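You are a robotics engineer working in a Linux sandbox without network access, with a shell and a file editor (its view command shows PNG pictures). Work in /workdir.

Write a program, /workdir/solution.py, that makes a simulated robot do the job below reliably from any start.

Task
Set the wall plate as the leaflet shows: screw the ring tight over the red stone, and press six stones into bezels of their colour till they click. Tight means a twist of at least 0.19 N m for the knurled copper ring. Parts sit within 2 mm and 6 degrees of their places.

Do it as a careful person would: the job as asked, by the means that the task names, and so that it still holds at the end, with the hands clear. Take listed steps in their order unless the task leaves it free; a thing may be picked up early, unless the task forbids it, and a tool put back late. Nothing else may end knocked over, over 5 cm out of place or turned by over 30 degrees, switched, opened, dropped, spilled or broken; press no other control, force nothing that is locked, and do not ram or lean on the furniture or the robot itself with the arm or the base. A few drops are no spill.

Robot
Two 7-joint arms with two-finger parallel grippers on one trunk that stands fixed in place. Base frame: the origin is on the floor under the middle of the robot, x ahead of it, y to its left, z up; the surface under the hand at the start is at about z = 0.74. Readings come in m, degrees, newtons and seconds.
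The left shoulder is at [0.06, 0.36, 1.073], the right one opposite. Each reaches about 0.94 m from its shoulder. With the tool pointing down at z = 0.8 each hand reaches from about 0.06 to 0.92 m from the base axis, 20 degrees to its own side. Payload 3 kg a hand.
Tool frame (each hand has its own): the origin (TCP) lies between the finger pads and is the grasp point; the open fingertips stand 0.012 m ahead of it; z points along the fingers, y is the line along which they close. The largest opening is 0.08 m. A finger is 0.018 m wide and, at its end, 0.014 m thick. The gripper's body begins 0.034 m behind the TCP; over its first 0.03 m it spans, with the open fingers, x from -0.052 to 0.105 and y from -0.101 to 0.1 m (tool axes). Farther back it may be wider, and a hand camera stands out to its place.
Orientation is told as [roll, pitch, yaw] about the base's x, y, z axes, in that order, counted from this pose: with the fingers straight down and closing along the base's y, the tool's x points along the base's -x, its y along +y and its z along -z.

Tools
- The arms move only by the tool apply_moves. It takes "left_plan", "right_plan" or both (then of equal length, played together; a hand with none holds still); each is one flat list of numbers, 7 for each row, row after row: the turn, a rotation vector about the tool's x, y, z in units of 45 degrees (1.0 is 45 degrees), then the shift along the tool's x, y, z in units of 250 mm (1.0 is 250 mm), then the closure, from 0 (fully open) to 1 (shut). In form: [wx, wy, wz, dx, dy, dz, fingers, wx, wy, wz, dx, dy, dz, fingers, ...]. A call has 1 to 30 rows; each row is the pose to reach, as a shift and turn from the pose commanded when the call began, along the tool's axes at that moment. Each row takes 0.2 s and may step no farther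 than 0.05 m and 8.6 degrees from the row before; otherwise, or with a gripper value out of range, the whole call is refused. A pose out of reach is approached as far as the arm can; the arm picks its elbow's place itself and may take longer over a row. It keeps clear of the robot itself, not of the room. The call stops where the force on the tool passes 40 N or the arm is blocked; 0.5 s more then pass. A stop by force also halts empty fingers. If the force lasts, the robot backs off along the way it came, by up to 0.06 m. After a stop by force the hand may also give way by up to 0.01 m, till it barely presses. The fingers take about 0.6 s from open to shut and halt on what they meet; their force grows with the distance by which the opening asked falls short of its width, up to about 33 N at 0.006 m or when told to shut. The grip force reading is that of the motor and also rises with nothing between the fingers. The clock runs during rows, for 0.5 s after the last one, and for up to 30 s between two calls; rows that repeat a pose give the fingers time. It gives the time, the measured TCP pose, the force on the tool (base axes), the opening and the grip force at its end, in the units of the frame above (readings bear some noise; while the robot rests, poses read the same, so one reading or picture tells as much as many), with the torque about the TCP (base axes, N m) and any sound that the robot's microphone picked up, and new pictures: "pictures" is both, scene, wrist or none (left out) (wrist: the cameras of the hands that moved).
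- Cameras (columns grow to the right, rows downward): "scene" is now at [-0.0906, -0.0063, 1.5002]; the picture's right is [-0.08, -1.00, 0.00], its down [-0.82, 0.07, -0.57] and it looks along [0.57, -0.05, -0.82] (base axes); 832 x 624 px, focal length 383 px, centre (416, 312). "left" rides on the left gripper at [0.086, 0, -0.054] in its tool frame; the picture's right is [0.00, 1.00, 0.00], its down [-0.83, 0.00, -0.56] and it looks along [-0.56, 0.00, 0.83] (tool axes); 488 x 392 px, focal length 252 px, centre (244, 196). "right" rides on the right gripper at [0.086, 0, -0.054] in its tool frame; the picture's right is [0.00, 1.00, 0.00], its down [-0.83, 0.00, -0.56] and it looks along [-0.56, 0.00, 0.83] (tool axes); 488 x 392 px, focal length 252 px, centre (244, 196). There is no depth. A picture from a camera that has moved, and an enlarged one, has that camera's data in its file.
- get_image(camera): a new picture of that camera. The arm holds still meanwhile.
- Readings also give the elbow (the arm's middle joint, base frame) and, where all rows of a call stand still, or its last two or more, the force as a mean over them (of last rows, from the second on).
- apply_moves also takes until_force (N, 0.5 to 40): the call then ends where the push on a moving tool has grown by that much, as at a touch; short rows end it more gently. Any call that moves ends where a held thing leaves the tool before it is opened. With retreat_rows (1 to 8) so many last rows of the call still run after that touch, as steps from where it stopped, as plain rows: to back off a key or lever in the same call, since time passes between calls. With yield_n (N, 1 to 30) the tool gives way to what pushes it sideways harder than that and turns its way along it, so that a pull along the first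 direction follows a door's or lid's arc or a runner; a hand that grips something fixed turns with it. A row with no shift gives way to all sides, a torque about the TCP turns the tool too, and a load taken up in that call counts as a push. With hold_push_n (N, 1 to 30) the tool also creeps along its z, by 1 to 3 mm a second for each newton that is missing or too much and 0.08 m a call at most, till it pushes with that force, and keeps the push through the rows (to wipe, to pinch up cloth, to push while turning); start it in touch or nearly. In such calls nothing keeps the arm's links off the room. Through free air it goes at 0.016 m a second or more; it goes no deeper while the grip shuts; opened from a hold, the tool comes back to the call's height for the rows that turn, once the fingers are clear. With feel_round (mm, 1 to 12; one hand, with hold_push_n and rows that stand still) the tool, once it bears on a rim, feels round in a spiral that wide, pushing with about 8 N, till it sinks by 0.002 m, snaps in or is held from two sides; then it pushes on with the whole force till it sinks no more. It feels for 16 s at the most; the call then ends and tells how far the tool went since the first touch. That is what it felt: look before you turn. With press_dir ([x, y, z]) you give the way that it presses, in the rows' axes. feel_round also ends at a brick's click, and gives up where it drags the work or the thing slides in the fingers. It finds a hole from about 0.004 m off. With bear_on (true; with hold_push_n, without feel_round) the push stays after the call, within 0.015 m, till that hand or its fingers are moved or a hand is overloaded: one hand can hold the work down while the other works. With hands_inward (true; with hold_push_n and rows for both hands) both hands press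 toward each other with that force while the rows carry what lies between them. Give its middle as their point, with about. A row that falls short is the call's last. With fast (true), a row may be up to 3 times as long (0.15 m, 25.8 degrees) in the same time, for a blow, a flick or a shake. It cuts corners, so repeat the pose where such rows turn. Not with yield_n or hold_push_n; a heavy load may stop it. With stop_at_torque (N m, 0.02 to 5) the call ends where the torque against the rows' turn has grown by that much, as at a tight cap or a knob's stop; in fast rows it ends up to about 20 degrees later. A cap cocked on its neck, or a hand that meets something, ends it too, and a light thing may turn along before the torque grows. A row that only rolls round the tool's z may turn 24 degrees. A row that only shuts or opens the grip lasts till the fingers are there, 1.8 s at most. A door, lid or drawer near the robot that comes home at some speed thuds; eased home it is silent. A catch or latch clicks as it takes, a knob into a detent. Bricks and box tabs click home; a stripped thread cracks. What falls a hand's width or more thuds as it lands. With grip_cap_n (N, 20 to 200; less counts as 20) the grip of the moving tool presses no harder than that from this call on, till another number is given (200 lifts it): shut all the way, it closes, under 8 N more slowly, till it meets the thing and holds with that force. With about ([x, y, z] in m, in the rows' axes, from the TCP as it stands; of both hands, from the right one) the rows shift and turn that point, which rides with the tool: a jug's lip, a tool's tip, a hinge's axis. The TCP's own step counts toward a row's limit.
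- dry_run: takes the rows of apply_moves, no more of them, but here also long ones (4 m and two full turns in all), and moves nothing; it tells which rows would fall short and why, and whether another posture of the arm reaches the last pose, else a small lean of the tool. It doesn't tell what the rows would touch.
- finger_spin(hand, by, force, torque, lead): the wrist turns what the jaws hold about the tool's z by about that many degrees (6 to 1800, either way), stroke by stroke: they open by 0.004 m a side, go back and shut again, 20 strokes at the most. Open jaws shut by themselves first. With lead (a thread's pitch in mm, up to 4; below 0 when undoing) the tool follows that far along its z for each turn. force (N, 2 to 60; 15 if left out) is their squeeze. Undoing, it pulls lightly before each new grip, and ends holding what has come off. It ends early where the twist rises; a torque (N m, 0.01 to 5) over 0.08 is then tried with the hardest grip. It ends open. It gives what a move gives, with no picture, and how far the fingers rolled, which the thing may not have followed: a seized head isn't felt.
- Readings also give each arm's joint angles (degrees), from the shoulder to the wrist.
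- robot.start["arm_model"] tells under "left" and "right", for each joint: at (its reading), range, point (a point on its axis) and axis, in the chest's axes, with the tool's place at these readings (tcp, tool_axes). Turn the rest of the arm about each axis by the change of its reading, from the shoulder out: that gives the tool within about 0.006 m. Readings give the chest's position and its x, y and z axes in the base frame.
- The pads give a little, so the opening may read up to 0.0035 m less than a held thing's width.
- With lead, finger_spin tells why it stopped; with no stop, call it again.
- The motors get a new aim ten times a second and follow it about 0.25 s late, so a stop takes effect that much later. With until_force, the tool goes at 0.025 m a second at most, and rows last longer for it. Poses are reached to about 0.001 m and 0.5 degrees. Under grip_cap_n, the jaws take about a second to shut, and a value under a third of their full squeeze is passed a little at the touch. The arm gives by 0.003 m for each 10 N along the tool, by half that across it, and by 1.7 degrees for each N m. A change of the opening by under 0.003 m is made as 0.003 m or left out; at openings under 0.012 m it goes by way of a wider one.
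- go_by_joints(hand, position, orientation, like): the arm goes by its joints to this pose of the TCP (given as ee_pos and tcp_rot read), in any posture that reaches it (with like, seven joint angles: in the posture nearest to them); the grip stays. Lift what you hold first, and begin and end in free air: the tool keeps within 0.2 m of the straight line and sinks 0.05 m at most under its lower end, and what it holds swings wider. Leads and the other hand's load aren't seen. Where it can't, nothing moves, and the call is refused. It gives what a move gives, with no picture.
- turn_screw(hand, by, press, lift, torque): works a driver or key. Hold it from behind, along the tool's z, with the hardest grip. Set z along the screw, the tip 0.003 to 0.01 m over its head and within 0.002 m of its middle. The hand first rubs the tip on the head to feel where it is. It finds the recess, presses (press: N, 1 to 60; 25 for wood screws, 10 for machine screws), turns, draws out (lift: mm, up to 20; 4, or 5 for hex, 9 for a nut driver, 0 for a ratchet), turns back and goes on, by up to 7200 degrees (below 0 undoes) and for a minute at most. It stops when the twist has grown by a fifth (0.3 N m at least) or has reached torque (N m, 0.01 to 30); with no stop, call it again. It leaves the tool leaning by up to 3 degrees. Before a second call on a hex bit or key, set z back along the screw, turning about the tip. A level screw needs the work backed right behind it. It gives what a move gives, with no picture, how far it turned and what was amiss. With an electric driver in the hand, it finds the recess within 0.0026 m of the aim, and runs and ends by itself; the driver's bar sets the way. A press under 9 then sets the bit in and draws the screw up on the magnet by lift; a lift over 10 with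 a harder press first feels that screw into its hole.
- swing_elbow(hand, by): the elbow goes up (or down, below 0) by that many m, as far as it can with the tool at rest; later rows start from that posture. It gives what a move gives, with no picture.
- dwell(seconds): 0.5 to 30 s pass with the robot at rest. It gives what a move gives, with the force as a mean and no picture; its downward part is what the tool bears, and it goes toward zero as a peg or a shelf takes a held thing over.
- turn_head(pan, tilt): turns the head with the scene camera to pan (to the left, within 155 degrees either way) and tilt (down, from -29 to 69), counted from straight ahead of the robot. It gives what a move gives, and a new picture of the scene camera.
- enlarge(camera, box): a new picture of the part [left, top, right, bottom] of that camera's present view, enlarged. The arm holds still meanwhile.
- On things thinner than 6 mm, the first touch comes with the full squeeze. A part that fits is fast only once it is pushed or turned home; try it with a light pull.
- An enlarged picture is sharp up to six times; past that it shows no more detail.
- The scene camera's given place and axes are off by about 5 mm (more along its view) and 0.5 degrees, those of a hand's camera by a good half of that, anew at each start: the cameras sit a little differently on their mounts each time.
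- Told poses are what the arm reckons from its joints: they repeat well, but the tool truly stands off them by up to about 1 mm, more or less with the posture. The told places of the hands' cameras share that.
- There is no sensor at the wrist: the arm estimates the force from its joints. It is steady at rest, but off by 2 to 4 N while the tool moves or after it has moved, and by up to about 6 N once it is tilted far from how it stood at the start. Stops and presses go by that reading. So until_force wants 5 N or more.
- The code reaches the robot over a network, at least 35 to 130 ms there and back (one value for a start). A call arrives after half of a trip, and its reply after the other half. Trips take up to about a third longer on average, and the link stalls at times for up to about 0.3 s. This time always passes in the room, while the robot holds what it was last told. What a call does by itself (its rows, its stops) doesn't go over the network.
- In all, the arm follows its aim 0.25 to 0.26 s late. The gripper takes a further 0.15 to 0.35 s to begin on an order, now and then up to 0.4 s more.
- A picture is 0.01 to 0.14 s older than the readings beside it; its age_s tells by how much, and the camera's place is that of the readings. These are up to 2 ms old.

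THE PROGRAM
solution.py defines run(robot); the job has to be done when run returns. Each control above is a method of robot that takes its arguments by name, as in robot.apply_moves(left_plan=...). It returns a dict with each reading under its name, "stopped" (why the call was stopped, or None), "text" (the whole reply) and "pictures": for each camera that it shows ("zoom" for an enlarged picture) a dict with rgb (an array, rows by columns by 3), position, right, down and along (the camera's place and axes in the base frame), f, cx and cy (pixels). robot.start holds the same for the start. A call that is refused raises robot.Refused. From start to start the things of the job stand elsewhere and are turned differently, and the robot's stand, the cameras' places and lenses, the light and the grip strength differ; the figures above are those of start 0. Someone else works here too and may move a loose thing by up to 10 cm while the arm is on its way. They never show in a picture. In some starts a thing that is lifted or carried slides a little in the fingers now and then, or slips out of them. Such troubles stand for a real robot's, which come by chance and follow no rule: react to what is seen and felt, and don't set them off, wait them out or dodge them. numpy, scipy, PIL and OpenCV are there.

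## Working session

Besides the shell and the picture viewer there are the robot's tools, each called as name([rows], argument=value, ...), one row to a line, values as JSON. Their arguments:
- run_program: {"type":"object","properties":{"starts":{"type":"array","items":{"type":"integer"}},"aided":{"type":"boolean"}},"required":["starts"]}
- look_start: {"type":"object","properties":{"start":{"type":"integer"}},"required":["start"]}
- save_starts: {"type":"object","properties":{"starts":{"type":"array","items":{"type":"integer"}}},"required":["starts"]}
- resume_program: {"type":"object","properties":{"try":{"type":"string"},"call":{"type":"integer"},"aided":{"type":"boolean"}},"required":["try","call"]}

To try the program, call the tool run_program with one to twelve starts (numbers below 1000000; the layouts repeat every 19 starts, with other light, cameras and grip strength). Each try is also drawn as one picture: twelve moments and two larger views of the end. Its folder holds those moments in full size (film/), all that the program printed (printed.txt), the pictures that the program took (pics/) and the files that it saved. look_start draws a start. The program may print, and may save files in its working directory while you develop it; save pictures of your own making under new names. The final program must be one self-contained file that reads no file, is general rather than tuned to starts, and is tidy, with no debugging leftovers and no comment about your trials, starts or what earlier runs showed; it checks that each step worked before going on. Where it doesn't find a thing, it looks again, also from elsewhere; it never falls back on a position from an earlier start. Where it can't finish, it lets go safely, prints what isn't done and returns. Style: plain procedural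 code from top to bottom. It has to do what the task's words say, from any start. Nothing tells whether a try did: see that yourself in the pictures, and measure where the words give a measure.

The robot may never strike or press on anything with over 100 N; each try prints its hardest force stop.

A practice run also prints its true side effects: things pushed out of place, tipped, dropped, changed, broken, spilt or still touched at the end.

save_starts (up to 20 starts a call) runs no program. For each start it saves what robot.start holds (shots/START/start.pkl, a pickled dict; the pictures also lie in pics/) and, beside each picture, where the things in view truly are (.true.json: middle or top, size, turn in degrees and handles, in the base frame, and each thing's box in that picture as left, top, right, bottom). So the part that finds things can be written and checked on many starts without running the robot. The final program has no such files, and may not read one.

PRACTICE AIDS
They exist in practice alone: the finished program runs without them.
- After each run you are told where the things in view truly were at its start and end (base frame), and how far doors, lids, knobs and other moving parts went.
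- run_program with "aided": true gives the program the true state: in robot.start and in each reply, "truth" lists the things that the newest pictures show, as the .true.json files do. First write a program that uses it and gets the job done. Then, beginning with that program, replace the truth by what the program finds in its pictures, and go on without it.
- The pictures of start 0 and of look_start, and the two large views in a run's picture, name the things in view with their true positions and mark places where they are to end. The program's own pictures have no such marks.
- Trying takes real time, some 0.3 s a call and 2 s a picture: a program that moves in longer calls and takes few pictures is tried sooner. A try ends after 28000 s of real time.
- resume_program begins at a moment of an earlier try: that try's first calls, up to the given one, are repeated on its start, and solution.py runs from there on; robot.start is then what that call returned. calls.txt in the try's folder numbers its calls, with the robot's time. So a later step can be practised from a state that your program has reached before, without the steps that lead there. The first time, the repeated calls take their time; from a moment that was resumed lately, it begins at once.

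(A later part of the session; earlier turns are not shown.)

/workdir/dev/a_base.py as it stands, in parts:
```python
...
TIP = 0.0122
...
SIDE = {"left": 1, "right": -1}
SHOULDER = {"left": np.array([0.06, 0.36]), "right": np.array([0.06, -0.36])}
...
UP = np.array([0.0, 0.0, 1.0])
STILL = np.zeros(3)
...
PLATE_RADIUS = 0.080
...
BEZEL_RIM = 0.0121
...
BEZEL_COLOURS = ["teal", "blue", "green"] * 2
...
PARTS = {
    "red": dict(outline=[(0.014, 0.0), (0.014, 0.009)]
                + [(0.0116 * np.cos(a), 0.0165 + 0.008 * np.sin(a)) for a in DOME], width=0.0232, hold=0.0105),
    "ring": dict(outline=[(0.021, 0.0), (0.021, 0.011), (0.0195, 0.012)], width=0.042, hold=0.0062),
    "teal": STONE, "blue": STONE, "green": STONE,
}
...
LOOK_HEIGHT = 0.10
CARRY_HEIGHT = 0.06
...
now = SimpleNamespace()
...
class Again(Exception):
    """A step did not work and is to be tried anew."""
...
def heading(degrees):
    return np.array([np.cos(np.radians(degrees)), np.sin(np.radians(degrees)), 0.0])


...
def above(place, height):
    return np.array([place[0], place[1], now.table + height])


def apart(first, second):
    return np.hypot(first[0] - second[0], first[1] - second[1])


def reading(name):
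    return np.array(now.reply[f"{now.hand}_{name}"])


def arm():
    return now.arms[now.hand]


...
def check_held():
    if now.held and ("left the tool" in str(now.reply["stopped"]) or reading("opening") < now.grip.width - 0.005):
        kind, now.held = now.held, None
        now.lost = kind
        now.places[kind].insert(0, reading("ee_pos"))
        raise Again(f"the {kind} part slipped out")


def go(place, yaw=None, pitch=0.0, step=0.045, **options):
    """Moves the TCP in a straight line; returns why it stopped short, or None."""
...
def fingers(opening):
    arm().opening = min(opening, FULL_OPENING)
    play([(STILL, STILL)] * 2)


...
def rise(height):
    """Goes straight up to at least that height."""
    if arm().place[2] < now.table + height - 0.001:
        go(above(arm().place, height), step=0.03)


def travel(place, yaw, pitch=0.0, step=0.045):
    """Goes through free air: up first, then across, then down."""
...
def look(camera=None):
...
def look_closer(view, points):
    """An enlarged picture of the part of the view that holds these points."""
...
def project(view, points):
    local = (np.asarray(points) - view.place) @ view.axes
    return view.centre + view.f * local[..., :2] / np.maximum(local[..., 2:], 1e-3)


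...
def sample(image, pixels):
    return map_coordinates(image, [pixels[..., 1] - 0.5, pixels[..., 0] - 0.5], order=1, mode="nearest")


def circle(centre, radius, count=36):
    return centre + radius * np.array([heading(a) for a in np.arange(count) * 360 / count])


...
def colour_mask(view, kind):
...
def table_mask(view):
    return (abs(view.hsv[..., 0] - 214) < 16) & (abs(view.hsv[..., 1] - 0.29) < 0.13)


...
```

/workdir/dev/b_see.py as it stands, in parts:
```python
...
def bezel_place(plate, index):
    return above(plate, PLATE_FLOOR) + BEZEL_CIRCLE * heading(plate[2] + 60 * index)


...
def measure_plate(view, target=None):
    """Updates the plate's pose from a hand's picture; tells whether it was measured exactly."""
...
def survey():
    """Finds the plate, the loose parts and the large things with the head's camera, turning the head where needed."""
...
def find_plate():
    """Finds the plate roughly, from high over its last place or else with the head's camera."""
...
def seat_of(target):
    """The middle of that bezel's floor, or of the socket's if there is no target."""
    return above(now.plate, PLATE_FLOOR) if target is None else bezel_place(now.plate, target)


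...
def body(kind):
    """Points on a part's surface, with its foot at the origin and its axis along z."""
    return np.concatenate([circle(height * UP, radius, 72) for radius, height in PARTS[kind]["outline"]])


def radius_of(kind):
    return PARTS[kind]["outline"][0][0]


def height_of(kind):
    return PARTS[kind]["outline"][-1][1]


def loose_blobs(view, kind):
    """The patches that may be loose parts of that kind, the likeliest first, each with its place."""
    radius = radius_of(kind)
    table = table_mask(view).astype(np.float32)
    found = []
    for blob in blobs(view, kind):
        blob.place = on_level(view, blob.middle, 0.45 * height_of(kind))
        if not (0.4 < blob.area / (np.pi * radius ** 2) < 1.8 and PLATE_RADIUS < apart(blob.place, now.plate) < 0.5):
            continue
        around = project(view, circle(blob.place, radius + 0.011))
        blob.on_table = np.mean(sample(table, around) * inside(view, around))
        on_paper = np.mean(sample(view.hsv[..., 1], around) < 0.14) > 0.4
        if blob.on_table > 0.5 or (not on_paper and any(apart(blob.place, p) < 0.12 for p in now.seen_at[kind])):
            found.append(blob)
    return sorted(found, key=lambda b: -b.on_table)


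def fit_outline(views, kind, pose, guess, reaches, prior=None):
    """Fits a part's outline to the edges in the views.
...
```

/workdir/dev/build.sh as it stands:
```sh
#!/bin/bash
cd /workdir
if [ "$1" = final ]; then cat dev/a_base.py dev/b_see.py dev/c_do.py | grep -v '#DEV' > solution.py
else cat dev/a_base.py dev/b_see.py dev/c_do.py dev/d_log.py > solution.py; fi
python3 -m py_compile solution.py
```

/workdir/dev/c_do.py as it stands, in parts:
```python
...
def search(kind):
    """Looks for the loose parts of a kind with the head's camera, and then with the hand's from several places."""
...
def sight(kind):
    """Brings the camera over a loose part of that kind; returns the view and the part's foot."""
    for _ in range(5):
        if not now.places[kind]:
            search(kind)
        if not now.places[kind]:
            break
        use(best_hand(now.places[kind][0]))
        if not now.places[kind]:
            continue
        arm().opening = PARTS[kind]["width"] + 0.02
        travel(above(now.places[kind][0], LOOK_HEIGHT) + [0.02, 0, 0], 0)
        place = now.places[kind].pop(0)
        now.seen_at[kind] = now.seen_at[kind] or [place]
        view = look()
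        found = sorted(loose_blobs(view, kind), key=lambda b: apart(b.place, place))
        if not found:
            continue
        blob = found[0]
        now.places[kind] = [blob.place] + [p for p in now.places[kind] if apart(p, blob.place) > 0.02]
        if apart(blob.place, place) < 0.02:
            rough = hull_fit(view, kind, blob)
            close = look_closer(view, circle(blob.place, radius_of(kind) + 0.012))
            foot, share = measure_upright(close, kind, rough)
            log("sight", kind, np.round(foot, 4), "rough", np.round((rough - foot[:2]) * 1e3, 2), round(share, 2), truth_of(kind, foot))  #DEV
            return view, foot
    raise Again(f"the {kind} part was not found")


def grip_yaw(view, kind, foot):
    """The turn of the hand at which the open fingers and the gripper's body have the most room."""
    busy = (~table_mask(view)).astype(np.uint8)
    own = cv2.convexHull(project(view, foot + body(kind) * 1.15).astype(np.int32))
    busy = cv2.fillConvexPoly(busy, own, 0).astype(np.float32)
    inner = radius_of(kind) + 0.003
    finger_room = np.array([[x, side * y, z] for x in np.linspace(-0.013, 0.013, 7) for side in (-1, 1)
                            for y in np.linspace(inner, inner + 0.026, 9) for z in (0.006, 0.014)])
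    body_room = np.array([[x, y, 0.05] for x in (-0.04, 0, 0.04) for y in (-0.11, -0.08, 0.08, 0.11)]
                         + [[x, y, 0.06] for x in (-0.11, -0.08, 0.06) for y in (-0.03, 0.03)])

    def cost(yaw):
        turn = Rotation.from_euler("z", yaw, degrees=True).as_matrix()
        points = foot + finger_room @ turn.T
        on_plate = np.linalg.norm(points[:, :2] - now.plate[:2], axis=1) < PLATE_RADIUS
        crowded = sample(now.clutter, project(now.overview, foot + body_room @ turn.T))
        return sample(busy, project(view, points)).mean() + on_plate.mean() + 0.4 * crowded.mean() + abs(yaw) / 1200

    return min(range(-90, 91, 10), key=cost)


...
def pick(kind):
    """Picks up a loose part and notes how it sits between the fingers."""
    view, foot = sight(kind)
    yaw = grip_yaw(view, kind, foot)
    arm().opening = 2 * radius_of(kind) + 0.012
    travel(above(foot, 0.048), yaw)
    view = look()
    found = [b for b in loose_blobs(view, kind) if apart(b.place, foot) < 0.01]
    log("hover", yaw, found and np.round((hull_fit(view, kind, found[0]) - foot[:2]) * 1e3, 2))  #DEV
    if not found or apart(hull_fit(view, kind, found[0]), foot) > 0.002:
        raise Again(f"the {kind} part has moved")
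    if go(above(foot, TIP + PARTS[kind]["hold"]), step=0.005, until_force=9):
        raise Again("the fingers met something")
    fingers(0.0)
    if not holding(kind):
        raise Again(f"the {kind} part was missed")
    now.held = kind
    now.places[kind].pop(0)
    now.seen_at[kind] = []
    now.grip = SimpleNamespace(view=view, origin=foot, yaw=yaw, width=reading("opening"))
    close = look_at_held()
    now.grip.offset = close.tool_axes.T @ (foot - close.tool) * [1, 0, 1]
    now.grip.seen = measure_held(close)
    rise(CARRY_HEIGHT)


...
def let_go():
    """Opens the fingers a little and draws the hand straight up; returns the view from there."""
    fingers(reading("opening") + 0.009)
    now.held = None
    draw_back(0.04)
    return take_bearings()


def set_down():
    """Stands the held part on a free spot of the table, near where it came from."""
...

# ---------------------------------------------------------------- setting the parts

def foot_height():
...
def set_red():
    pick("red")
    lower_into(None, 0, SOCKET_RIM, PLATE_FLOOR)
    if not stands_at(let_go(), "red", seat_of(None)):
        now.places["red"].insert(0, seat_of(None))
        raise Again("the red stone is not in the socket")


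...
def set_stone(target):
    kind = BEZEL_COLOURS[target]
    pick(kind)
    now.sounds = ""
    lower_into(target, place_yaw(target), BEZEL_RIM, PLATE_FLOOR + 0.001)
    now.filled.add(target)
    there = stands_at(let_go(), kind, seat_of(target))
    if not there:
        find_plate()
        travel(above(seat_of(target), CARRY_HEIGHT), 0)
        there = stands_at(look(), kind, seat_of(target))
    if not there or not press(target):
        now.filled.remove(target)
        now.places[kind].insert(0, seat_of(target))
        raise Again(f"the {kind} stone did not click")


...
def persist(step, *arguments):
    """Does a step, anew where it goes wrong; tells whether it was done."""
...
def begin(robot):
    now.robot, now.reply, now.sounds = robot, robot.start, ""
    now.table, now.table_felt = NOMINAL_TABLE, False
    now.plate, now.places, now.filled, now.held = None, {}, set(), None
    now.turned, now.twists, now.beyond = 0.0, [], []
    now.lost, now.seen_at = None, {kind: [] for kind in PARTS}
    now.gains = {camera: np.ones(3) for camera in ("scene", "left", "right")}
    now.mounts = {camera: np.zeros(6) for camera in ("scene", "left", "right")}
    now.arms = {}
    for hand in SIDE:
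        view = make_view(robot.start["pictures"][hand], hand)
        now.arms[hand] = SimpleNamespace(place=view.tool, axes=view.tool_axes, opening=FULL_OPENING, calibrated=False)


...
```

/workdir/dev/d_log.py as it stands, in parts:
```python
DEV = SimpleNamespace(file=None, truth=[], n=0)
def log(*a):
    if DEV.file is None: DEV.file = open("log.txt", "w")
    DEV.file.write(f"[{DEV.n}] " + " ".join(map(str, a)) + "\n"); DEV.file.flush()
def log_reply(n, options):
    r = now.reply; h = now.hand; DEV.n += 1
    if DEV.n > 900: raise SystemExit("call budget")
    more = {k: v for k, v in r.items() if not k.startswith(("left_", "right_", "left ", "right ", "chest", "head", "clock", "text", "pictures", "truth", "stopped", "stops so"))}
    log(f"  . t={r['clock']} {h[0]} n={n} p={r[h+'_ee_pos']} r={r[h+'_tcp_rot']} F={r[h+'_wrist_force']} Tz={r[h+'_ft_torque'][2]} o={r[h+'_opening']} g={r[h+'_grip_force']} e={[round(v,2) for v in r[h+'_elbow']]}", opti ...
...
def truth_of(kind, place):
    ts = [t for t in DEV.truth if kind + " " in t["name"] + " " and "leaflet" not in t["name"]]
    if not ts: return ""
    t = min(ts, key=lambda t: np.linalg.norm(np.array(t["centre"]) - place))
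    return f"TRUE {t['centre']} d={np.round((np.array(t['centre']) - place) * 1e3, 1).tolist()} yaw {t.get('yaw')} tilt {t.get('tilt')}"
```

```bash
cd /workdir && cat > dev/ed.py <<'E'
A,B,C='/workdir/dev/a_base.py','/workdir/dev/b_see.py','/workdir/dev/c_do.py'
def sub(path, old, new):
    s=open(path).read()
    assert s.count(old)==1, (path, old, s.count(old))
    open(path,'w').write(s.replace(old,new))
def between(path, first, last, new):
    s=open(path).read()
    i=s.index(first); j=s.index(last,i) if last else len(s)
    open(path,'w').write(s[:i]+new+s[j:])
E
cat > dev/t.py <<'E'
from ed import *
sub(A,'''        now.lost = kind
''','''        now.dropped.add(kind)
''')
sub(C,'''    now.lost, now.seen_at = None, {kind: [] for kind in PARTS}
''','''    now.dropped, now.seen_at = set(), {kind: [] for kind in PARTS}
''')
open(B,'a').write('''

def look_from_sides(place, height):
    """Yields pictures of a place from three sides, each while the camera is still there."""
    for yaw in (-60, 60, 0):
        travel(above(place, height) + 0.01 * heading(yaw), yaw)
        yield look()


def find_on_plate(kind):
    """The middle of a stray part that lies on or against the plate, or None."""
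    find_plate()
    views = list(look_from_sides(now.plate, 0.13))
    measure_plate(views[-1])
    steps = np.arange(-0.096, 0.0961, 0.0015)
    points = np.stack(np.meshgrid(steps, steps, np.arange(0.008, 0.038, 0.002)), axis=-1).reshape(-1, 3)
    out = np.linalg.norm(points[:, :2], axis=1)
    points = points[(out < 0.096) & ((out > PLATE_RADIUS) | (points[:, 2] > BEZEL_RIM))] + above(now.plate, 0)
    score = 0
    for view in views:
        mask = colour_mask(view, kind).astype(np.float32)
        for k in now.filled:
            cv2.fillConvexPoly(mask, hull_of(view, BEZEL_COLOURS[k], bezel_place(now.plate, k)), 0)
        size = 2 * round(radius_of(kind) * view.f / ((above(now.plate, 0.017) - view.place) @ view.axes[:, 2])) + 1
        disc = cv2.getStructuringElement(cv2.MORPH_ELLIPSE, (size, size)).astype(np.float32)
        score += sample(cv2.filter2D(mask, -1, disc / disc.sum()), project(view, points)) / len(views)
    middle = points[score > 0.97 * score.max() - 1e-6].mean(axis=0)
    log("on plate", kind, np.round(middle, 4), round(score.max(), 2), truth_of(kind, middle))  #DEV
    return middle if score.max() > 0.55 else None


def measure_lie(kind, place):
    """How a part rests on the table near that place: its middle and the direction in which its top points."""
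    room = circle(above(place, 0.01), radius_of(kind) + 0.012)
    views = [look_closer(view, room) for view in look_from_sides(place, 0.09)]
    points = body(kind)

    def pose(v):
        axes = Rotation.from_euler("ZY", v[2:], degrees=True).as_matrix()
        return above(v[:2] - axes[:2, 2] * height_of(kind) / 2, -np.min(points @ axes[2])), axes

    guesses = [(0, 0), (0, 180)] + [(turn, 95) for turn in range(0, 360, 45)]
    fits = [fit_outline(views, kind, pose, [*place[:2], *guess], (0.003, 0.002, 0.0012, 0.0008),
                        prior=lambda v, guess=guess: np.append(1e-5 * (v[:2] - place[:2]), 2e-6 * (v[2:] - guess)))
            for guess in guesses]
    values = max(fits, key=lambda fit: fit[1])[0]
    log("lie", kind, np.round(values, 4), [(round(v[2]), round(v[3]), round(s, 2)) for v, s in fits], truth_of(kind, above(values, 0.01)))  #DEV
    return above(values, 0), pose(values)[1][:, 2]
''')
sub(B,'''def loose_blobs(view, kind):''','''def hull_of(view, kind, foot):
    """The outline in a view of an upright part, with a margin."""
    return cv2.convexHull(project(view, foot + body(kind) * 1.15).astype(np.int32))


def loose_blobs(view, kind):''')
sub(C,'''    own = cv2.convexHull(project(view, foot + body(kind) * 1.15).astype(np.int32))
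    busy = cv2.fillConvexPoly(busy, own, 0).astype(np.float32)
''','''    busy = cv2.fillConvexPoly(busy, hull_of(view, kind, foot), 0).astype(np.float32)
''')
sub(C,'''    view, foot = sight(kind)
    yaw = grip_yaw''','''    if kind in now.dropped:
        recover(kind)
    view, foot = sight(kind)
    yaw = grip_yaw''')
sub(C,'''    raise Again(f"the {kind} part was not found")''','''    now.dropped.add(kind)
    raise Again(f"the {kind} part was not found")''')
sub(C,'''        now.places["red"].insert(0, seat_of(None))
''','''        now.dropped.add("red")
''')
sub(C,'''        now.places[kind].insert(0, seat_of(target))
''','''        now.dropped.add(kind)
''')
sub(C,'''# ---------------------------------------------------------------- setting the parts
''','''# ---------------------------------------------------------------- dropped parts

def take(kind, place, yaw, pitch=0.0):
    """Grips a part however it lies, with the TCP as near to that place as it gets, and lifts it."""
    arm().opening = 2 * radius_of(kind) + 0.012
    travel(above(place, CARRY_HEIGHT + 0.01), yaw, pitch)
    if go(place, step=0.003, until_force=7):
        go(arm().place + 0.0015 * UP)
    fingers(0.0)
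    log("take", np.round(reading("ee_pos") - place, 4), yaw, reading("opening"))  #DEV
    if not -0.007 < reading("opening") - PARTS[kind]["width"] < 0.006:
        raise Again(f"the dropped {kind} part was missed")
    now.held = kind
    now.grip = SimpleNamespace(origin=above(place, 0), yaw=yaw, width=reading("opening"))
    rise(CARRY_HEIGHT + 0.01)


def free_spot(room):
    """The place on the table where the head's camera sees the least in the way of these points round it."""
    table = cv2.blur(table_mask(now.overview).astype(np.float32), (5, 5))
    spots = [above([x, y], 0) for x in np.arange(0.28, 0.6, 0.01) for y in np.arange(-0.2, 0.2, 0.01)]
    return max((spot for spot in spots if 0.3 < apart(spot, SHOULDER[now.hand]) < 0.65),
               key=lambda spot: sample(table, project(now.overview, spot + room)).mean())


def fetch_from_plate(kind, middle):
    """Takes a stray part from between what is set in the plate and puts it on the table."""
    tall = [(bezel_place(now.plate, k), radius_of("teal")) for k in now.filled]
    tall.append((seat_of(None), radius_of("ring" if kind in BEZEL_COLOURS else "red")))
    finger_room = np.array([[x, side * (radius_of(kind) + y), 0] for x in np.linspace(-0.009, 0.009, 5)
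                            for side in (-1, 1) for y in np.linspace(0.004, 0.02, 5)])

    def cost(yaw):
        points = middle + Rotation.from_euler("z", yaw, degrees=True).apply(finger_room)
        return abs(yaw) / 1e4 + sum(np.clip(radius + 0.004 - np.linalg.norm((points - place)[:, :2], axis=1), 0, 1).sum()
                                    for place, radius in tall)

    spot = free_spot(np.concatenate([circle(STILL, r) for r in np.arange(0.01, 0.07, 0.01)]))
    tips = max(middle[2] - now.table - 0.005, BEZEL_RIM + 0.0012 if apart(middle, now.plate) < PLATE_RADIUS else 0.002)
    take(kind, above(middle, tips + TIP), min(range(-90, 91, 10), key=cost))
    now.grip.origin = spot
    set_down()


def turn_over(kind, middle, top):
    """Tips a part that lies on its side onto its foot; one whose top points the wrong way is only turned round."""
    yaw = np.degrees(np.arctan2(top[1], top[0])) % 360 - 180 if top[2] > -0.8 else 0
    if abs(yaw) > 100:
        take(kind, above(middle, TIP + 0.002), yaw - 180 * np.sign(yaw))
        now.grip.yaw = -105 * np.sign(yaw)
        set_down()
        return
    side = SIDE[now.hand]
    survey()
    spot = free_spot(np.array([[x, side * y, 0] for x in np.arange(-0.11, 0.111, 0.01) for y in np.arange(-0.03, 0.13, 0.01)]))
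    take(kind, above(middle, TIP + 0.002), yaw, -5)
    travel(above(spot, LOOK_HEIGHT), 90 * side, step=0.03)
    travel(above(spot, CARRY_HEIGHT), 90 * side, 55)
    go(above(spot, TIP), step=0.003, until_force=6)
    log("tipped at", reading("ee_pos"))  #DEV
    let_go()
    now.places[kind].insert(0, spot)


def recover(kind):
    """Sees to it that a part that was dropped stands upright on the table."""
    middle = find_on_plate(kind)
    if middle is not None:
        survey()
        fetch_from_plate(kind, middle)
    for _ in range(0 if kind == "ring" else 4):
        middle, top = measure_lie(kind, sight(kind)[1])
        if top[2] > 0.9:
            break
        now.places[kind].pop(0)
        turn_over(kind, middle, top)


# ---------------------------------------------------------------- setting the parts
''')
E
python3 dev/t.py && cat > dev/x2.py <<'E'

def drop(kind, off, pitch=0, yaw=0):
    keep = set(now.dropped); now.dropped.discard(kind)
    pick(kind)
    now.dropped = keep
    travel(above(now.plate, CARRY_HEIGHT) + [*off, 0], yaw, pitch, step=0.03)
    now.held = None
    fingers(0.06)
    now.dropped.add(kind); now.places[kind].insert(0, reading("ee_pos"))
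    rise(0.1); look()
    log("DROPPED", kind, np.round(off, 3), pitch, truth_of(kind, reading("ee_pos") - [0, 0, 0.09]), "plate", np.round(now.plate, 3))

def trial(kind, off, pitch=0, yaw=0):
    try:
        drop(kind, off, pitch, yaw)
    except Again as e:
        log("AGAIN in drop", e); persist(clear_hand); return
    ok = persist(recover, kind)
    look(); log("RECOVERED", ok, truth_of(kind, reading("ee_pos") - [0, 0, 0.09]))

def run(robot):
    begin(robot)
    rng = np.random.default_rng(int(robot.start["right_ee_pos"][0] * 1e4))
    def spot():
        return np.sqrt(rng.uniform(0, 1)) * 0.08 * heading(rng.uniform(0, 360))[:2]
    persist(look_round)
    for kind in ("red", "red", "teal", "blue"):
        trial(kind, spot())
    persist(set_red)
    for _ in range(2):
        trial("ring", spot())
    persist(put_ring)
    for target in (0, 1, 2):
        persist(set_stone, target)
    for kind in ("teal", "blue", "green", "green"):
        trial(kind, spot())
    persist(finish)
E
sed -i 's/DEV.n > 900/DEV.n > 1500/' dev/d_log.py && dev/build.sh && cat dev/x2.py >> solution.py && python3 -m py_compile solution.py
```

```text
(no output)
```

run_program(starts=[2,13], aided=true)

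```text
start 2: the program ran to its end; ended at 1675 s after 1255 calls; force stops 0; side effects: none; picture: runs/016_start2/film.png
truly, at the start (base frame, m): engraved wall plate middle [0.447, 0.001, 0.748], turned -92.0 degrees; large red stone middle [0.355, 0.159, 0.752], turned 134.0 degrees; teal stone middle [0.275, 0.14, 0.749], turned 30.0 degrees; blue stone middle [0.369, -0.123, 0.749], turned 26.0 degrees; green stone middle [0.326, 0.085, 0.749], turned 143.0 degrees; teal stone middle [0.281, 0.037, 0.749], turned -176.0 degrees; blue stone middle [0.537, -0.176, 0.749], turned -114.0 degrees; green stone middle [0.368, -0.176, 0.749], turned -45.0 degrees; knurled copper ring middle [0.316, -0.097, 0.746], turned -7.0 degrees; white stone middle [0.555, 0.115, 0.749], turned -90.0 degrees; round brass pill case middle [0.61, 0.24, 0.749], turned -90.0 degrees; wall plate leaflet middle [0.7, -0.01, 0.873], turned -89.0 degrees; polish flask middle [0.625, -0.317, 0.787], turned -90.0 degrees; brown mailer right inner wall middle [0.38, 0.264, 0.741], turned to -0.0 degrees (shut 90.0, open 0.0); brown mailer right back ear middle [0.46, 0.343, 0.741], turned to 0.0 degrees (shut 90.0, open 0.0); brown mailer right lid wing middle [0.542, 0.351, 0.741], turned to 0.0 degrees (shut 90.0, open 0.0)
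truly, at the end (base frame, m): engraved wall plate middle [0.447, 0.001, 0.748], turned -92.0 degrees; large red stone middle [0.447, 0.0, 0.759], turned 16.0 degrees; teal stone middle [0.361, -0.098, 0.749], turned -113.0 degrees; blue stone middle [0.403, 0.028, 0.756], turned -109.0 degrees; green stone middle [0.401, -0.024, 0.756], turned 143.0 degrees; teal stone middle [0.448, 0.053, 0.756], turned -110.0 degrees; blue stone middle [0.355, -0.036, 0.749], turned 19.0 degrees; green stone middle [0.36, -0.061, 0.749], turned -69.0 degrees; knurled copper ring middle [0.447, 0.001, 0.756], turned 94.0 degrees; brown mailer left outer wall middle [0.38, 0.559, 0.741], turned to -0.0 degrees (shut 90.0, open 0.0); brown mailer left wall top middle [0.38, 0.593, 0.741], turned to -0.0 degrees (shut 90.0, open 0.0); brown mailer left inner wall middle [0.38, 0.626, 0.741], turned to -0.0 degrees (shut 90.0, open 0.0); polishing caddy middle [0.42, -0.447, 0.758], turned -90.0 degrees; brown mailer front wall middle [0.298, 0.445, 0.741], turned to 0.0 degrees (shut 90.0, open 0.0); brown mailer middle [0.38, 0.445, 0.741], turned -90.0 degrees; brown mailer left back ear middle [0.46, 0.548, 0.741], turned to 0.0 degrees (shut 90.0, open 0.0)
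truly, parts that move: brown mailer right inner wall turns from 90 (shut) to 0 (open) degrees: -0 at the start, -0 to -0 on the way, -0 at the end; brown mailer right back ear turns from 90 (shut) to 0 (open) degrees: 0 at the start, 0 to 0 on the way, 0 at the end; brown mailer right lid wing turns from 90 (shut) to 0 (open) degrees: 0 at the start, 0 to 0 on the way, 0 at the end; brown mailer right wall top turns from 90 (shut) to 0 (open) degrees: -0 at the start, -0 to -0 on the way, -0 at the end; brown mailer left front ear turns from 90 (shut) to 0 (open) degrees: -0 at the start, -0 to -0 on the way, -0 at the end; brown mailer left outer wall turns from 90 (shut) to 0 (open) degrees: -0 at the start, -0 to -0 on the way, -0 at the end; brown mailer left wall top turns from 90 (shut) to 0 (open) degrees: -0 at the start, -0 to -0 on the way, -0 at the end; brown mailer left inner wall turns from 90 (shut) to 0 (open) degrees: -0 at the start, -0 to -0 on the way, -0 at the end
Trouble: the dropped green part was missed.
Trouble: the dropped green part was missed.
Trouble: the dropped green part was missed.
Trouble: the dropped green part was missed.
Trouble: the dropped green part was missed.
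Trouble: the dropped green part was missed.
Trouble: the dropped green part was missed.
Trouble: the dropped green part was missed.
Trouble: the dropped green part was missed.
Trouble: the dropped green part was missed.

start 13: the program ran to its end; ended at 1230 s after 1014 calls; force stops 0; side effects: none; picture: runs/016_start13/film.png
truly, at the start (base frame, m): engraved wall plate middle [0.521, -0.017, 0.748], turned 76.0 degrees; large red stone middle [0.365, -0.068, 0.752], turned -89.0 degrees; teal stone middle [0.364, 0.158, 0.749], turned -131.0 degrees; blue stone middle [0.599, -0.194, 0.749], turned 49.0 degrees; green stone middle [0.427, 0.127, 0.749], turned 9.0 degrees; teal stone middle [0.386, -0.136, 0.749], turned 34.0 degrees; blue stone middle [0.469, 0.185, 0.749], turned -172.0 degrees; green stone middle [0.354, 0.01, 0.749], turned 14.0 degrees; knurled copper ring middle [0.315, -0.162, 0.746], turned 134.0 degrees; yellow stone middle [0.535, -0.155, 0.749], turned -90.0 degrees; polish flask middle [0.675, -0.317, 0.787], turned -90.0 degrees; wall plate leaflet middle [0.804, 0.03, 0.873], turned -89.0 degrees; brown mailer right inner wall middle [0.43, 0.264, 0.741], turned to -0.0 degrees (shut 90.0, open 0.0); brown mailer right wall top middle [0.43, 0.297, 0.741], turned to -0.0 degrees (shut 90.0, open 0.0); brown mailer right back ear middle [0.511, 0.343, 0.741], turned to 0.0 degrees (shut 90.0, open 0.0); brown mailer right outer wall middle [0.43, 0.331, 0.741], turned to -0.0 degrees (shut 90.0, open 0.0)
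truly, at the end (base frame, m): engraved wall plate middle [0.402, -0.057, 0.748], turned 76.0 degrees; large red stone middle [0.403, -0.057, 0.759], turned -103.0 degrees; teal stone middle [0.591, -0.101, 0.749], turned 111.0 degrees; blue stone middle [0.365, -0.021, 0.756], turned -11.0 degrees; green stone middle [0.352, -0.072, 0.756], turned 29.0 degrees; teal stone middle [0.415, -0.007, 0.756], turned 85.0 degrees; blue stone middle [0.537, -0.13, 0.749], turned 151.0 degrees; green stone middle [0.35, 0.08, 0.749], turned 162.0 degrees; knurled copper ring middle [0.402, -0.057, 0.756], turned 155.0 degrees; brown mailer left front ear middle [0.349, 0.547, 0.741], turned to -0.0 degrees (shut 90.0, open 0.0); brown mailer left outer wall middle [0.43, 0.559, 0.741], turned to -0.0 degrees (shut 90.0, open 0.0); brown mailer left wall top middle [0.43, 0.593, 0.741], turned to -0.0 degrees (shut 90.0, open 0.0); brown mailer front wall middle [0.348, 0.445, 0.741], turned to 0.0 degrees (shut 90.0, open 0.0); brown mailer left inner wall middle [0.43, 0.626, 0.741], turned to -0.0 degrees (shut 90.0, open 0.0); polishing caddy middle [0.47, -0.447, 0.758], turned -90.0 degrees; brown mailer middle [0.43, 0.445, 0.741], turned -90.0 degrees
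truly, parts that move: brown mailer right inner wall turns from 90 (shut) to 0 (open) degrees: -0 at the start, -0 to -0 on the way, -0 at the end; brown mailer right wall top turns from 90 (shut) to 0 (open) degrees: -0 at the start, -0 to -0 on the way, -0 at the end; brown mailer right back ear turns from 90 (shut) to 0 (open) degrees: 0 at the start, 0 to 0 on the way, 0 at the end; brown mailer right outer wall turns from 90 (shut) to 0 (open) degrees: -0 at the start, -0 to -0 on the way, -0 at the end; brown mailer left front ear turns from 90 (shut) to 0 (open) degrees: -0 at the start, -0 to -0 on the way, -0 at the end; brown mailer left outer wall turns from 90 (shut) to 0 (open) degrees: -0 at the start, -0 to -0 on the way, -0 at the end; brown mailer left wall top turns from 90 (shut) to 0 (open) degrees: -0 at the start, -0 to -0 on the way, -0 at the end; brown mailer front wall turns from 90 (shut) to 0 (open) degrees: 0 at the start, 0 to 0 on the way, 0 at the end
Trouble: the dropped ring part was missed.
Trouble: the ring part has moved.
Trouble: the ring part did not go in.
Trouble: the part met something.
Trouble: the ring part did not go in.
Trouble: the ring part slipped out.
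Trouble: the ring part did not go in.
Trouble: the ring part did not go in.
```

```bash
cd /workdir && cat > dev/rec.py <<'E'
import sys,re
prev=None
for d in sys.argv[1:]:
  print('==',d)
  for l in open('/workdir/runs/'+d+'/log.txt'):
    if re.search(r'\] (DROPPED|RECOVERED|on plate|lie|take|tipped|AGAIN)',l):
        l=re.sub(r'TRUE \[[^]]*\] ','',l.strip()) if 'DROPPED' not in l else re.sub(r' d=\[[^]]*\]','',l.strip())
        m=re.search(r'\[\((.*)\)\]',l)
        if m:
            fits=[tuple(map(float,re.findall(r'-?[\d.]+',x.replace('np.float64','')))) for x in m[1].split('), (')]
            l=l.replace(m[0],' up %.2f best %s'%(fits[0][2],[f for f in sorted(fits,key=lambda f:-f[2])[:2]]))
        print(re.sub(r'\s+',' ',l)[:200])
E
python3 dev/rec.py 016_start2 | head -64
```

```text
== 016_start2
[42] DROPPED red [ 0.016 -0.069] 0 TRUE [0.382, -0.065, 0.752] yaw -75.0 tilt 108 plate [ 0.447 0. 87.858]
[50] on plate red [ 0.3798 -0.0646 0.7566] 0.65 d=[2.2, -0.4, -4.6] yaw -75.0 tilt 108
[60] take [ 0.0011 0.0004 -0.0006] 0 0.0268
[81] lie red [ 5.410000e-01 -1.014000e-01 -1.712400e+00 1.063859e+02] up 0.49 best [(-2.0, 106.0, 0.62), (344.0, 122.0, 0.52)] d=[-0.0, 0.4, 2.0] yaw -81.0 tilt 108
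[84] take [0.0008 0.0008 0.0004] -1.7124068214912427 0.0266
[105] lie red [ 5.351000e-01 -9.940000e-02 2.632037e+02 1.066792e+02] up 0.38 best [(263.0, 107.0, 0.68), (51.0, 137.0, 0.43)] d=[-0.1, 1.4, 3.0] yaw 175.0 tilt 108
[115] take [ 0.0012 -0.0004 0.0006] 83.20374459411141 0.0268
[121] tipped at [ 0.361 -0.0906 0.7656]
[137] lie red [ 0.3603 -0.1034 0.6136 2.0752] up 0.85 best [(1.0, 2.0, 0.85), (46.0, 106.0, 0.49)] d=[-0.3, 0.4, 2.0] yaw 2.0 tilt 0
[138] RECOVERED True d=[-10.6, 1.2, 12.8] yaw 2.0 tilt 0
[152] DROPPED red [-0.047 0.032] 0 TRUE [0.41, 0.053, 0.761] yaw 41.0 tilt 12 plate [4.530e-01 7.000e-03 8.846e+01]
[160] on plate red [0.4079 0.053 0.7603] 0.82 d=[2.1, 0.0, 0.7] yaw 41.0 tilt 12
[170] take [ 0.0005 0. -0.0004] 0 0.0268
[191] lie red [ 0.555 -0.098 43.0431 2.791 ] up 0.86 best [(43.0, 3.0, 0.86), (174.0, 106.0, 0.43)] d=[-0.0, -0.0, 2.0] yaw 36.0 tilt 0
[192] RECOVERED True d=[-10.4, -0.4, 11.9] yaw 36.0 tilt 0
[206] DROPPED teal [-0.035 0.039] 0 TRUE [0.418, 0.047, 0.756] yaw 100.0 tilt 0 plate [4.5300e-01 7.0000e-03 8.8253e+01]
[214] on plate teal [0.4184 0.046 0.7596] 0.88 d=[-0.4, 1.0, -3.6] yaw 100.0 tilt 0
[224] take [0.0007 0.0011 0. ] 0 0.0184
[245] lie teal [ 2.99700e-01 -9.70000e-03 1.94347e+01 -1.68370e+00] up 1.00 best [(19.0, -2.0, 1.0), (44.0, 90.0, 0.5)] d=[0.3, 0.7, -1.0] yaw 101.0 tilt 0
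[246] RECOVERED True d=[-9.9, -0.1, 9.3] yaw 101.0 tilt 0
[260] DROPPED blue [-0.05 0.06] 0 TRUE [0.39, 0.112, 0.749] yaw 14.0 tilt 93 plate [4.5300e-01 7.0000e-03 8.8225e+01]
[268] on plate blue [0.402 0.0287 0.7545] 0.33 d=[-12.0, 83.3, -5.5] yaw 14.0 tilt 93
[282] lie blue [3.892000e-01 1.113000e-01 2.845401e+02 9.000000e+01] up 0.54 best [(285.0, 90.0, 0.58), (44.0, 3.0, 0.54)] d=[0.8, 0.7, -1.0] yaw 14.0 tilt 93
[285] take [0.0006 0.0007 0.0004] -75.45994061000499 0.0184
[306] lie blue [3.888000e-01 1.113000e-01 2.561927e+02 9.346140e+01] up 0.43 best [(256.0, 93.0, 0.63), (85.0, 91.0, 0.49)] d=[0.2, 0.7, -1.0] yaw -14.0 tilt 93
[316] take [ 0.0003 0.0007 -0.0002] 76.19272628452296 0.0184
[322] tipped at [ 0.3599 -0.0894 0.7644]
[338] lie blue [ 0.3607 -0.0967 41.0247 -0.9485] up 0.95 best [(41.0, -1.0, 0.95), (37.0, 90.0, 0.49)] d=[0.3, 0.7, -1.0] yaw -159.0 tilt 0
[339] RECOVERED True d=[-10.4, 0.9, 9.1] yaw -159.0 tilt 0
[348] on plate red [ 0.5146 -0.0665 0.776 ] 0.16 d=[40.4, -31.5, -24.0] yaw 36.0 tilt 0
[360] lie red [ 0.5549 -0.0986 0.5846 1.4127] up 0.90 best [(1.0, 1.0, 0.9), (87.0, 110.0, 0.4)] d=[0.1, 0.6, 2.0] yaw 36.0 tilt 0
[392] DROPPED ring [-0.046 0.021] 0 TRUE [0.4, 0.022, 0.756] yaw 43.0 tilt 8 plate [ 0.447 0. 87.834]
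[400] on plate ring [0.4014 0.0204 0.7573] 0.61 d=[-1.4, 1.6, -1.3] yaw 43.0 tilt 8
[410] take [0.0003 0.0011 0.0004] 0 0.0414
[419] RECOVERED True d=[-1.3, 0.3, 38.6] yaw 44.0 tilt 0
[433] DROPPED ring [-0.046 0.011] 0 TRUE [0.409, 0.017, 0.756] yaw 43.0 tilt 8 plate [4.5400e-01 7.0000e-03 8.8368e+01]
[441] on plate ring [0.408 0.0161 0.7562] 0.71 d=[1.0, 0.9, -0.2] yaw 43.0 tilt 8
[451] take [0.0008 0.0008 0.001 ] 0 0.0414
[460] RECOVERED True d=[0.0, 0.5, 37.0] yaw 44.0 tilt 0
[469] on plate ring [ 0.4452 -0. 0.7596] 0.08 d=[-154.2, -139.0, -13.6] yaw 44.0 tilt 0
[494] on plate teal [ 0.4426 -0.0517 0.7558] 0.42 d=[-142.6, 42.7, -6.8] yaw 101.0 tilt 0
[506] lie teal [ 0.2809 0.0362 -0.0518 -1.3819] up 0.98 best [(0.0, -1.0, 0.98), (327.0, 92.0, 0.47)] d=[0.1, 0.8, -1.0] yaw -176.0 tilt 0
[539] on plate blue [0.4019 0.0282 0.7545] 0.37 d=[-40.9, -124.2, -5.5] yaw -159.0 tilt 0
[551] lie blue [ 0.3608 -0.0967 48.7185 1.82 ] up 0.92 best [(49.0, 2.0, 0.92), (308.0, 90.0, 0.45)] d=[0.2, 0.7, -1.0] yaw -159.0 tilt 0
[613] DROPPED teal [-0.009 0.026] 0 TRUE [0.448, 0.053, 0.756] yaw -110.0 tilt 0 plate [ 4.4700e-01 -1.0000e-03 8.7743e+01]
[621] on plate teal [0.4236 0.0623 0.7609] 0.93 d=[1.4, -0.3, -4.9] yaw -13.0 tilt 93
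[631] take [0.001 0. 0.0005] 20 0.0201
[652] lie teal [3.025000e-01 7.400000e-03 2.673668e+02 9.000000e+01] up 0.51 best [(267.0, 90.0, 0.59), (22.0, -13.0, 0.51)] d=[0.5, 0.6, -1.0] yaw -9.0 tilt 93
[662] take [0.0006 0.0007 0.0004] 87.36675591296279 0.0184
[668] tipped at [ 0.3605 -0.0889 0.7625]
[684] lie teal [ 0.3607 -0.0948 23.1046 2.2982] up 0.95 best [(23.0, 2.0, 0.95), (44.0, 91.0, 0.55)] d=[0.3, 0.8, -1.0] yaw -113.0 tilt 0
[685] RECOVERED True d=[-10.9, 1.0, 8.8] yaw -113.0 tilt 0
[699] DROPPED blue [-0.034 -0.009] 0 TRUE [0.403, 0.028, 0.756] yaw -109.0 tilt 0 plate [4.530e-01 7.000e-03 8.835e+01]
[707] on plate blue [0.3814 0.0018 0.7586] 0.9 d=[1.6, 0.2, -1.6] yaw 53.0 tilt 93
[717] take [ 0.0011 0.0001 -0.0002] 0 0.022
[738] lie blue [2.999000e-01 7.000000e-03 3.185006e+02 9.120300e+01] up 0.57 best [(319.0, 91.0, 0.64), (-12.0, 9.0, 0.57)] d=[0.1, 1.0, -0.0] yaw 52.0 tilt 93
[741] take [0. 0.0001 0.0004] -41.49940121522553 0.0184
[762] lie blue [2.987000e-01 7.100000e-03 2.535513e+02 9.447680e+01] up 0.45 best [(254.0, 94.0, 0.69), (253.0, 94.0, 0.61)] d=[0.3, 0.9, -0.0] yaw -7.0 tilt 93
[772] take [ 0.0003 0.0008 -0. ] 73.5512710030603 0.0184
[777] tipped at [ 0.3599 -0.0888 0.7685]
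[795] lie blue [ 3.596000e-01 -4.780000e-02 -2.669420e+01 1.852653e+02] up 0.67 best [(-27.0, 185.0, 0.8), (-29.0, 20.0, 0.67)] d=[0.4, 0.8, -1.0] yaw -101.0 tilt 168
[806] take [ 0.0011 -0.0002 0.0068] 0 0.0188
[811] tipped at [ 0.3601 -0.0887 0.7697]Exception ignored on flushing sys.stdout:
BrokenPipeError: [Errno 32] Broken pipe
```

```bash
cd /workdir && python3 dev/rec.py 016_start2 2>/dev/null | sed -n '65,84p' | cut -c1-170; python3 dev/rec.py 016_start13 | grep -v "up 0.9\|up 1.0\|RECOVERED True.*tilt 0" | cut -c1-170
```

```text
[829] lie blue [ 3.596000e-01 -5.730000e-02 2.604311e+02 9.221090e+01] up 0.39 best [(260.0, 92.0, 0.69), (168.0, 95.0, 0.49)] d=[0.4, 1.3, -0.0] yaw 171.0 tilt 93
[840] take [0.0004 0.0003 0.0077] 80.43106747241603 0.0184
[846] tipped at [ 0.3602 -0.0903 0.7679]
[850] RECOVERED True d=[-4.7, 87.3, 48.5] yaw 19.0 tilt 93
[864] DROPPED green [0.044 0.001] 0 TRUE [0.501, -0.046, 0.76] yaw 120.0 tilt 52 plate [4.5300e-01 7.0000e-03 8.8293e+01]
[872] on plate green [ 0.5007 -0.0459 0.7589] 0.84 d=[0.3, -0.1, 1.1] yaw 120.0 tilt 52
[882] take [0.0004 0.0012 0.0006] 0 0.022
[903] lie green [ 2.98600e-01 8.00000e-04 1.05733e+01 -1.51721e+01] up 0.62 best [(11.0, -15.0, 0.62), (279.0, 90.0, 0.57)] d=[1.4, -0.8, -1.0] yaw -161.0 tilt 93
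[904] RECOVERED True d=[-9.7, -0.4, 8.2] yaw -161.0 tilt 93
[918] DROPPED green [-0.041 0.013] 0 TRUE [0.382, -0.005, 0.757] yaw 85.0 tilt 90 plate [4.5300e-01 7.0000e-03 8.8351e+01]
[926] on plate green [ 0.3813 -0.0049 0.7577] 0.91 d=[0.7, -0.1, -0.7] yaw 85.0 tilt 90
[936] take [0.0005 0.0009 0.0007] 0 0.0184
[957] lie green [2.999000e-01 1.020000e-02 1.839445e+02 9.000000e+01] up 0.51 best [(184.0, 90.0, 0.69), (68.0, 185.0, 0.56)] d=[1.1, 0.8, -0.0] yaw 92.0 tilt 90
[967] take [0.0002 0.001 0.0002] 3.9445319182798073 0.0186
[972] tipped at [ 0.3604 -0.089 0.7673]
[990] lie green [ 3.592000e-01 -6.210000e-02 2.664230e+01 1.881493e+02] up 0.65 best [(27.0, 188.0, 0.85), (37.0, 24.0, 0.65)] d=[0.8, 1.1, -1.0] yaw -69.0 tilt 168
[1001] take [ 0.0003 -0.0002 0.0199] 0 0.0
[1001] AGAIN the dropped green part was missed
[1013] on plate green [ 0.3655 -0.0512 0.773 ] 0.57 d=[-5.5, -9.8, -24.0] yaw -69.0 tilt 168
[1023] take [0.001 0.0006 0.0004] 0 0.0
== 016_start13
[40] DROPPED red [-0.004 -0.013] 0 TRUE [0.517, -0.03, 0.768] yaw -75.0 tilt 0 plate [ 5.2100e-01 -1.8000e-02 7.6001e+01]
[48] on plate red [ 0.5163 -0.0312 0.7657] 0.8 d=[0.7, 1.2, 2.3] yaw -75.0 tilt 0
[58] take [ 0.0007 0. -0.0001] 20 0.026
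[79] lie red [ 0.3612 -0.0708 41.1379 1.448 ] up 0.88 best [(41.0, 1.0, 0.88), (315.0, 107.0, 0.45)] d=[0.8, 0.8, 1.9] yaw -78.0 tilt 0
[94] DROPPED red [ 0.056 -0.033] 0 TRUE [0.633, -0.071, 0.752] yaw -173.0 tilt 180 plate [ 5.3500e-01 -1.9000e-02 7.5587e+01]
[102] on plate red [ 0.606 -0.0621 0.7761] 0.44 d=[27.0, -8.9, -24.1] yaw -173.0 tilt 180
[116] lie red [ 6.330000e-01 -7.110000e-02 3.527600e+00 1.692946e+02] up 0.35 best [(4.0, 169.0, 0.51), (-1.0, 61.0, 0.5)] d=[-0.0, 0.1, 1.9] yaw -173.0 tilt 180
[126] take [ 0.0005 -0.0003 -0.0003] 0 0.0267
[131] tipped at [0.4109 0.1801 0.7643]
[147] lie red [ 0.4039 0.1776 103.5442 106.2814] up 0.35 best [(104.0, 106.0, 0.46), (-8.0, 107.0, 0.38)] d=[0.1, 0.4, 1.9] yaw 169.0 tilt 108
[158] take [0.0002 0.0004 0.0137] -76.45576461845111 0.026
[163] tipped at [ 0.4099 -0.1003 0.7657]
[179] lie red [ 0.4074 -0.1033 22.8493 1.8758] up 0.89 best [(23.0, 2.0, 0.89), (313.0, 107.0, 0.43)] d=[0.6, 0.3, 1.9] yaw -127.0 tilt 0
[194] DROPPED teal [ 0.072 -0.005] 0 TRUE [0.68, -0.119, 0.749] yaw 65.0 tilt 0 plate [ 5.3500e-01 -1.9000e-02 7.5744e+01]
[202] on plate teal [ 0.5065 -0.0683 0.7559] 0.38 d=[173.5, -50.7, -6.9] yaw 65.0 tilt 0
[231] DROPPED blue [0.028 0.022] 0 TRUE [0.548, 0.005, 0.756] yaw -21.0 tilt 0 plate [ 5.210e-01 -1.800e-02 7.566e+01]
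[239] on plate blue [0.5473 0.0043 0.758 ] 0.66 d=[0.7, 0.7, -2.0] yaw -21.0 tilt 0
[249] take [-0.0003 0.0007 -0.0002] 60 0.0186
[270] lie blue [ 0.3596 0.0899 -21.4782 -1.4233] up 0.87 best [(-21.0, -1.0, 0.87), (315.0, 91.0, 0.53)] d=[0.4, 1.1, -1.1] yaw -21.0 tilt 0
[280] on plate red [ 0.4353 -0.0618 0.7761] 0.03 d=[-27.3, -41.2, -24.1] yaw -127.0 tilt 0
[324] DROPPED ring [0.014 0.076] 0 TRUE [0.537, 0.073, 0.751] yaw 136.0 tilt 16 plate [ 5.2100e-01 -1.8000e-02 7.5771e+01]
[332] on plate ring [0.5322 0.0664 0.7594] 0.56 d=[4.8, 6.6, -8.4] yaw 136.0 tilt 16
[342] take [0.0002 0.0007 0.0002] 0 0.0
[342] AGAIN the dropped ring part was missed
[354] on plate ring [0.5311 0.0739 0.7621] 0.5 d=[7.9, 10.1, -16.1] yaw 166.0 tilt 0
[370] DROPPED ring [-0.002 -0.013] 0 TRUE [0.52, -0.022, 0.763] yaw 109.0 tilt 30 plate [ 5.210e-01 -1.800e-02 7.581e+01]
[378] on plate ring [ 0.5209 -0.0222 0.7586] 0.71 d=[-0.9, 0.2, 4.4] yaw 109.0 tilt 30
[388] take [ 0.001 0.0007 -0.0005] 0 0.04
[397] RECOVERED True d=[-1.5, 0.1, 40.7] yaw 107.0 tilt 30
[412] on plate ring [ 0.3095 -0.0811 0.7582] 0.74 d=[-0.5, 1.1, 4.8] yaw 107.0 tilt 30
[422] take [ 0.0004 0.0014 -0.0004] 0 0.04
[436] AGAIN the ring part has moved
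[446] on plate ring [ 0.4009 -0.0598 0.7672] 0.73 d=[0.1, 0.8, 3.8] yaw 104.0 tilt 28
[456] take [0.0006 0.0004 0.0003] 0 0.04
[485] AGAIN the ring part did not go in
[501] on plate ring [ 0.3995 -0.0571 0.7645] 0.13 d=[79.5, 162.1, -18.5] yaw 103.0 tilt 0
[513] AGAIN the part met something
[530] on plate ring [0.4315 0.0351 0.7761] 0.16 d=[27.5, 49.9, -30.1] yaw 103.0 tilt 0
[548] AGAIN the ring part did not go in
[549] AGAIN the ring part slipped out
[558] on plate ring [0.4336 0.0346 0.7743] 0.41 d=[18.4, 19.4, -28.3] yaw 95.0 tilt 0
[578] AGAIN the ring part did not go in
[594] on plate ring [0.4076 0.0378 0.7758] 0.23 d=[16.4, 37.2, -29.8] yaw 102.0 tilt 0
[617] AGAIN the ring part did not go in
[633] on plate ring [0.3935 0.0367 0.7753] 0.33 d=[10.5, 28.3, -29.3] yaw 105.0 tilt 0
[660] on plate teal [ 0.3874 -0.1081 0.7563] 0.37 d=[-23.4, 266.1, -7.3] yaw -131.0 tilt 0
[705] on plate blue [ 0.3635 -0.0219 0.7552] 0.39 d=[-3.5, 112.9, -6.2] yaw -21.0 tilt 0
[779] DROPPED teal [-0.066 0.002] 0 TRUE [0.33, -0.045, 0.758] yaw -115.0 tilt 81 plate [ 4.0200e-01 -5.8000e-02 7.5796e+01]
[787] on plate teal [ 0.3292 -0.0453 0.7573] 0.94 d=[0.8, 0.3, 0.7] yaw -115.0 tilt 81
[797] take [ 0.0003 0.0007 -0. ] 0 0.0186
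[818] lie teal [3.581000e-01 1.017000e-01 1.815025e+02 9.000000e+01] up 0.56 best [(182.0, 90.0, 0.66), (9.0, 14.0, 0.56)] d=[0.9, 0.3, -0.1] yaw -80.0 tilt 93
[828] take [-0.0002 0.0003 0.0002] 1.5024603797732254 0.0186
[833] tipped at [ 0.5909 -0.0996 0.7565]
[864] DROPPED blue [ 0.036 -0.053] 0 TRUE [0.537, -0.13, 0.749] yaw 151.0 tilt 93 plate [ 4.16e-01 -5.80e-02 7.58e+01]
[872] on plate blue [ 0.436 -0.0949 0.7563] 0.28 d=[-71.0, 73.9, -0.3] yaw -11.0 tilt 0
[886] lie blue [ 0.5358 -0.1316 -20.9652 -12.5542] up 0.59 best [(-21.0, -13.0, 0.59), (263.0, 120.0, 0.55)] d=[1.2, 1.6, -1.1] yaw 151.0 tilt 93
[887] RECOVERED True d=[-10.1, 1.3, 9.1] yaw 151.0 tilt 93
[901] DROPPED green [ 0.061 -0.034] 0 TRUE [0.436, -0.069, 0.756] yaw 91.0 tilt 0 plate [ 4.020e-01 -5.800e-02 7.584e+01]
[909] on plate green [ 0.436 -0.0695 0.757 ] 0.75 d=[-0.0, 0.5, -1.0] yaw 91.0 tilt 0
[919] take [ 0.0008 0.0006 -0.0008] -30 0.0183
[955] DROPPED green [ 0.026 -0.05 ] 0 TRUE [0.412, -0.106, 0.756] yaw 162.0 tilt 0 plate [ 4.1600e-01 -5.8000e-02 7.5865e+01]
[963] on plate green [ 0.4114 -0.1071 0.7589] 0.78 d=[0.6, 1.1, -2.9] yaw 162.0 tilt 0
[974] take [0.0006 0.0003 0.0047] 40 0.018
```

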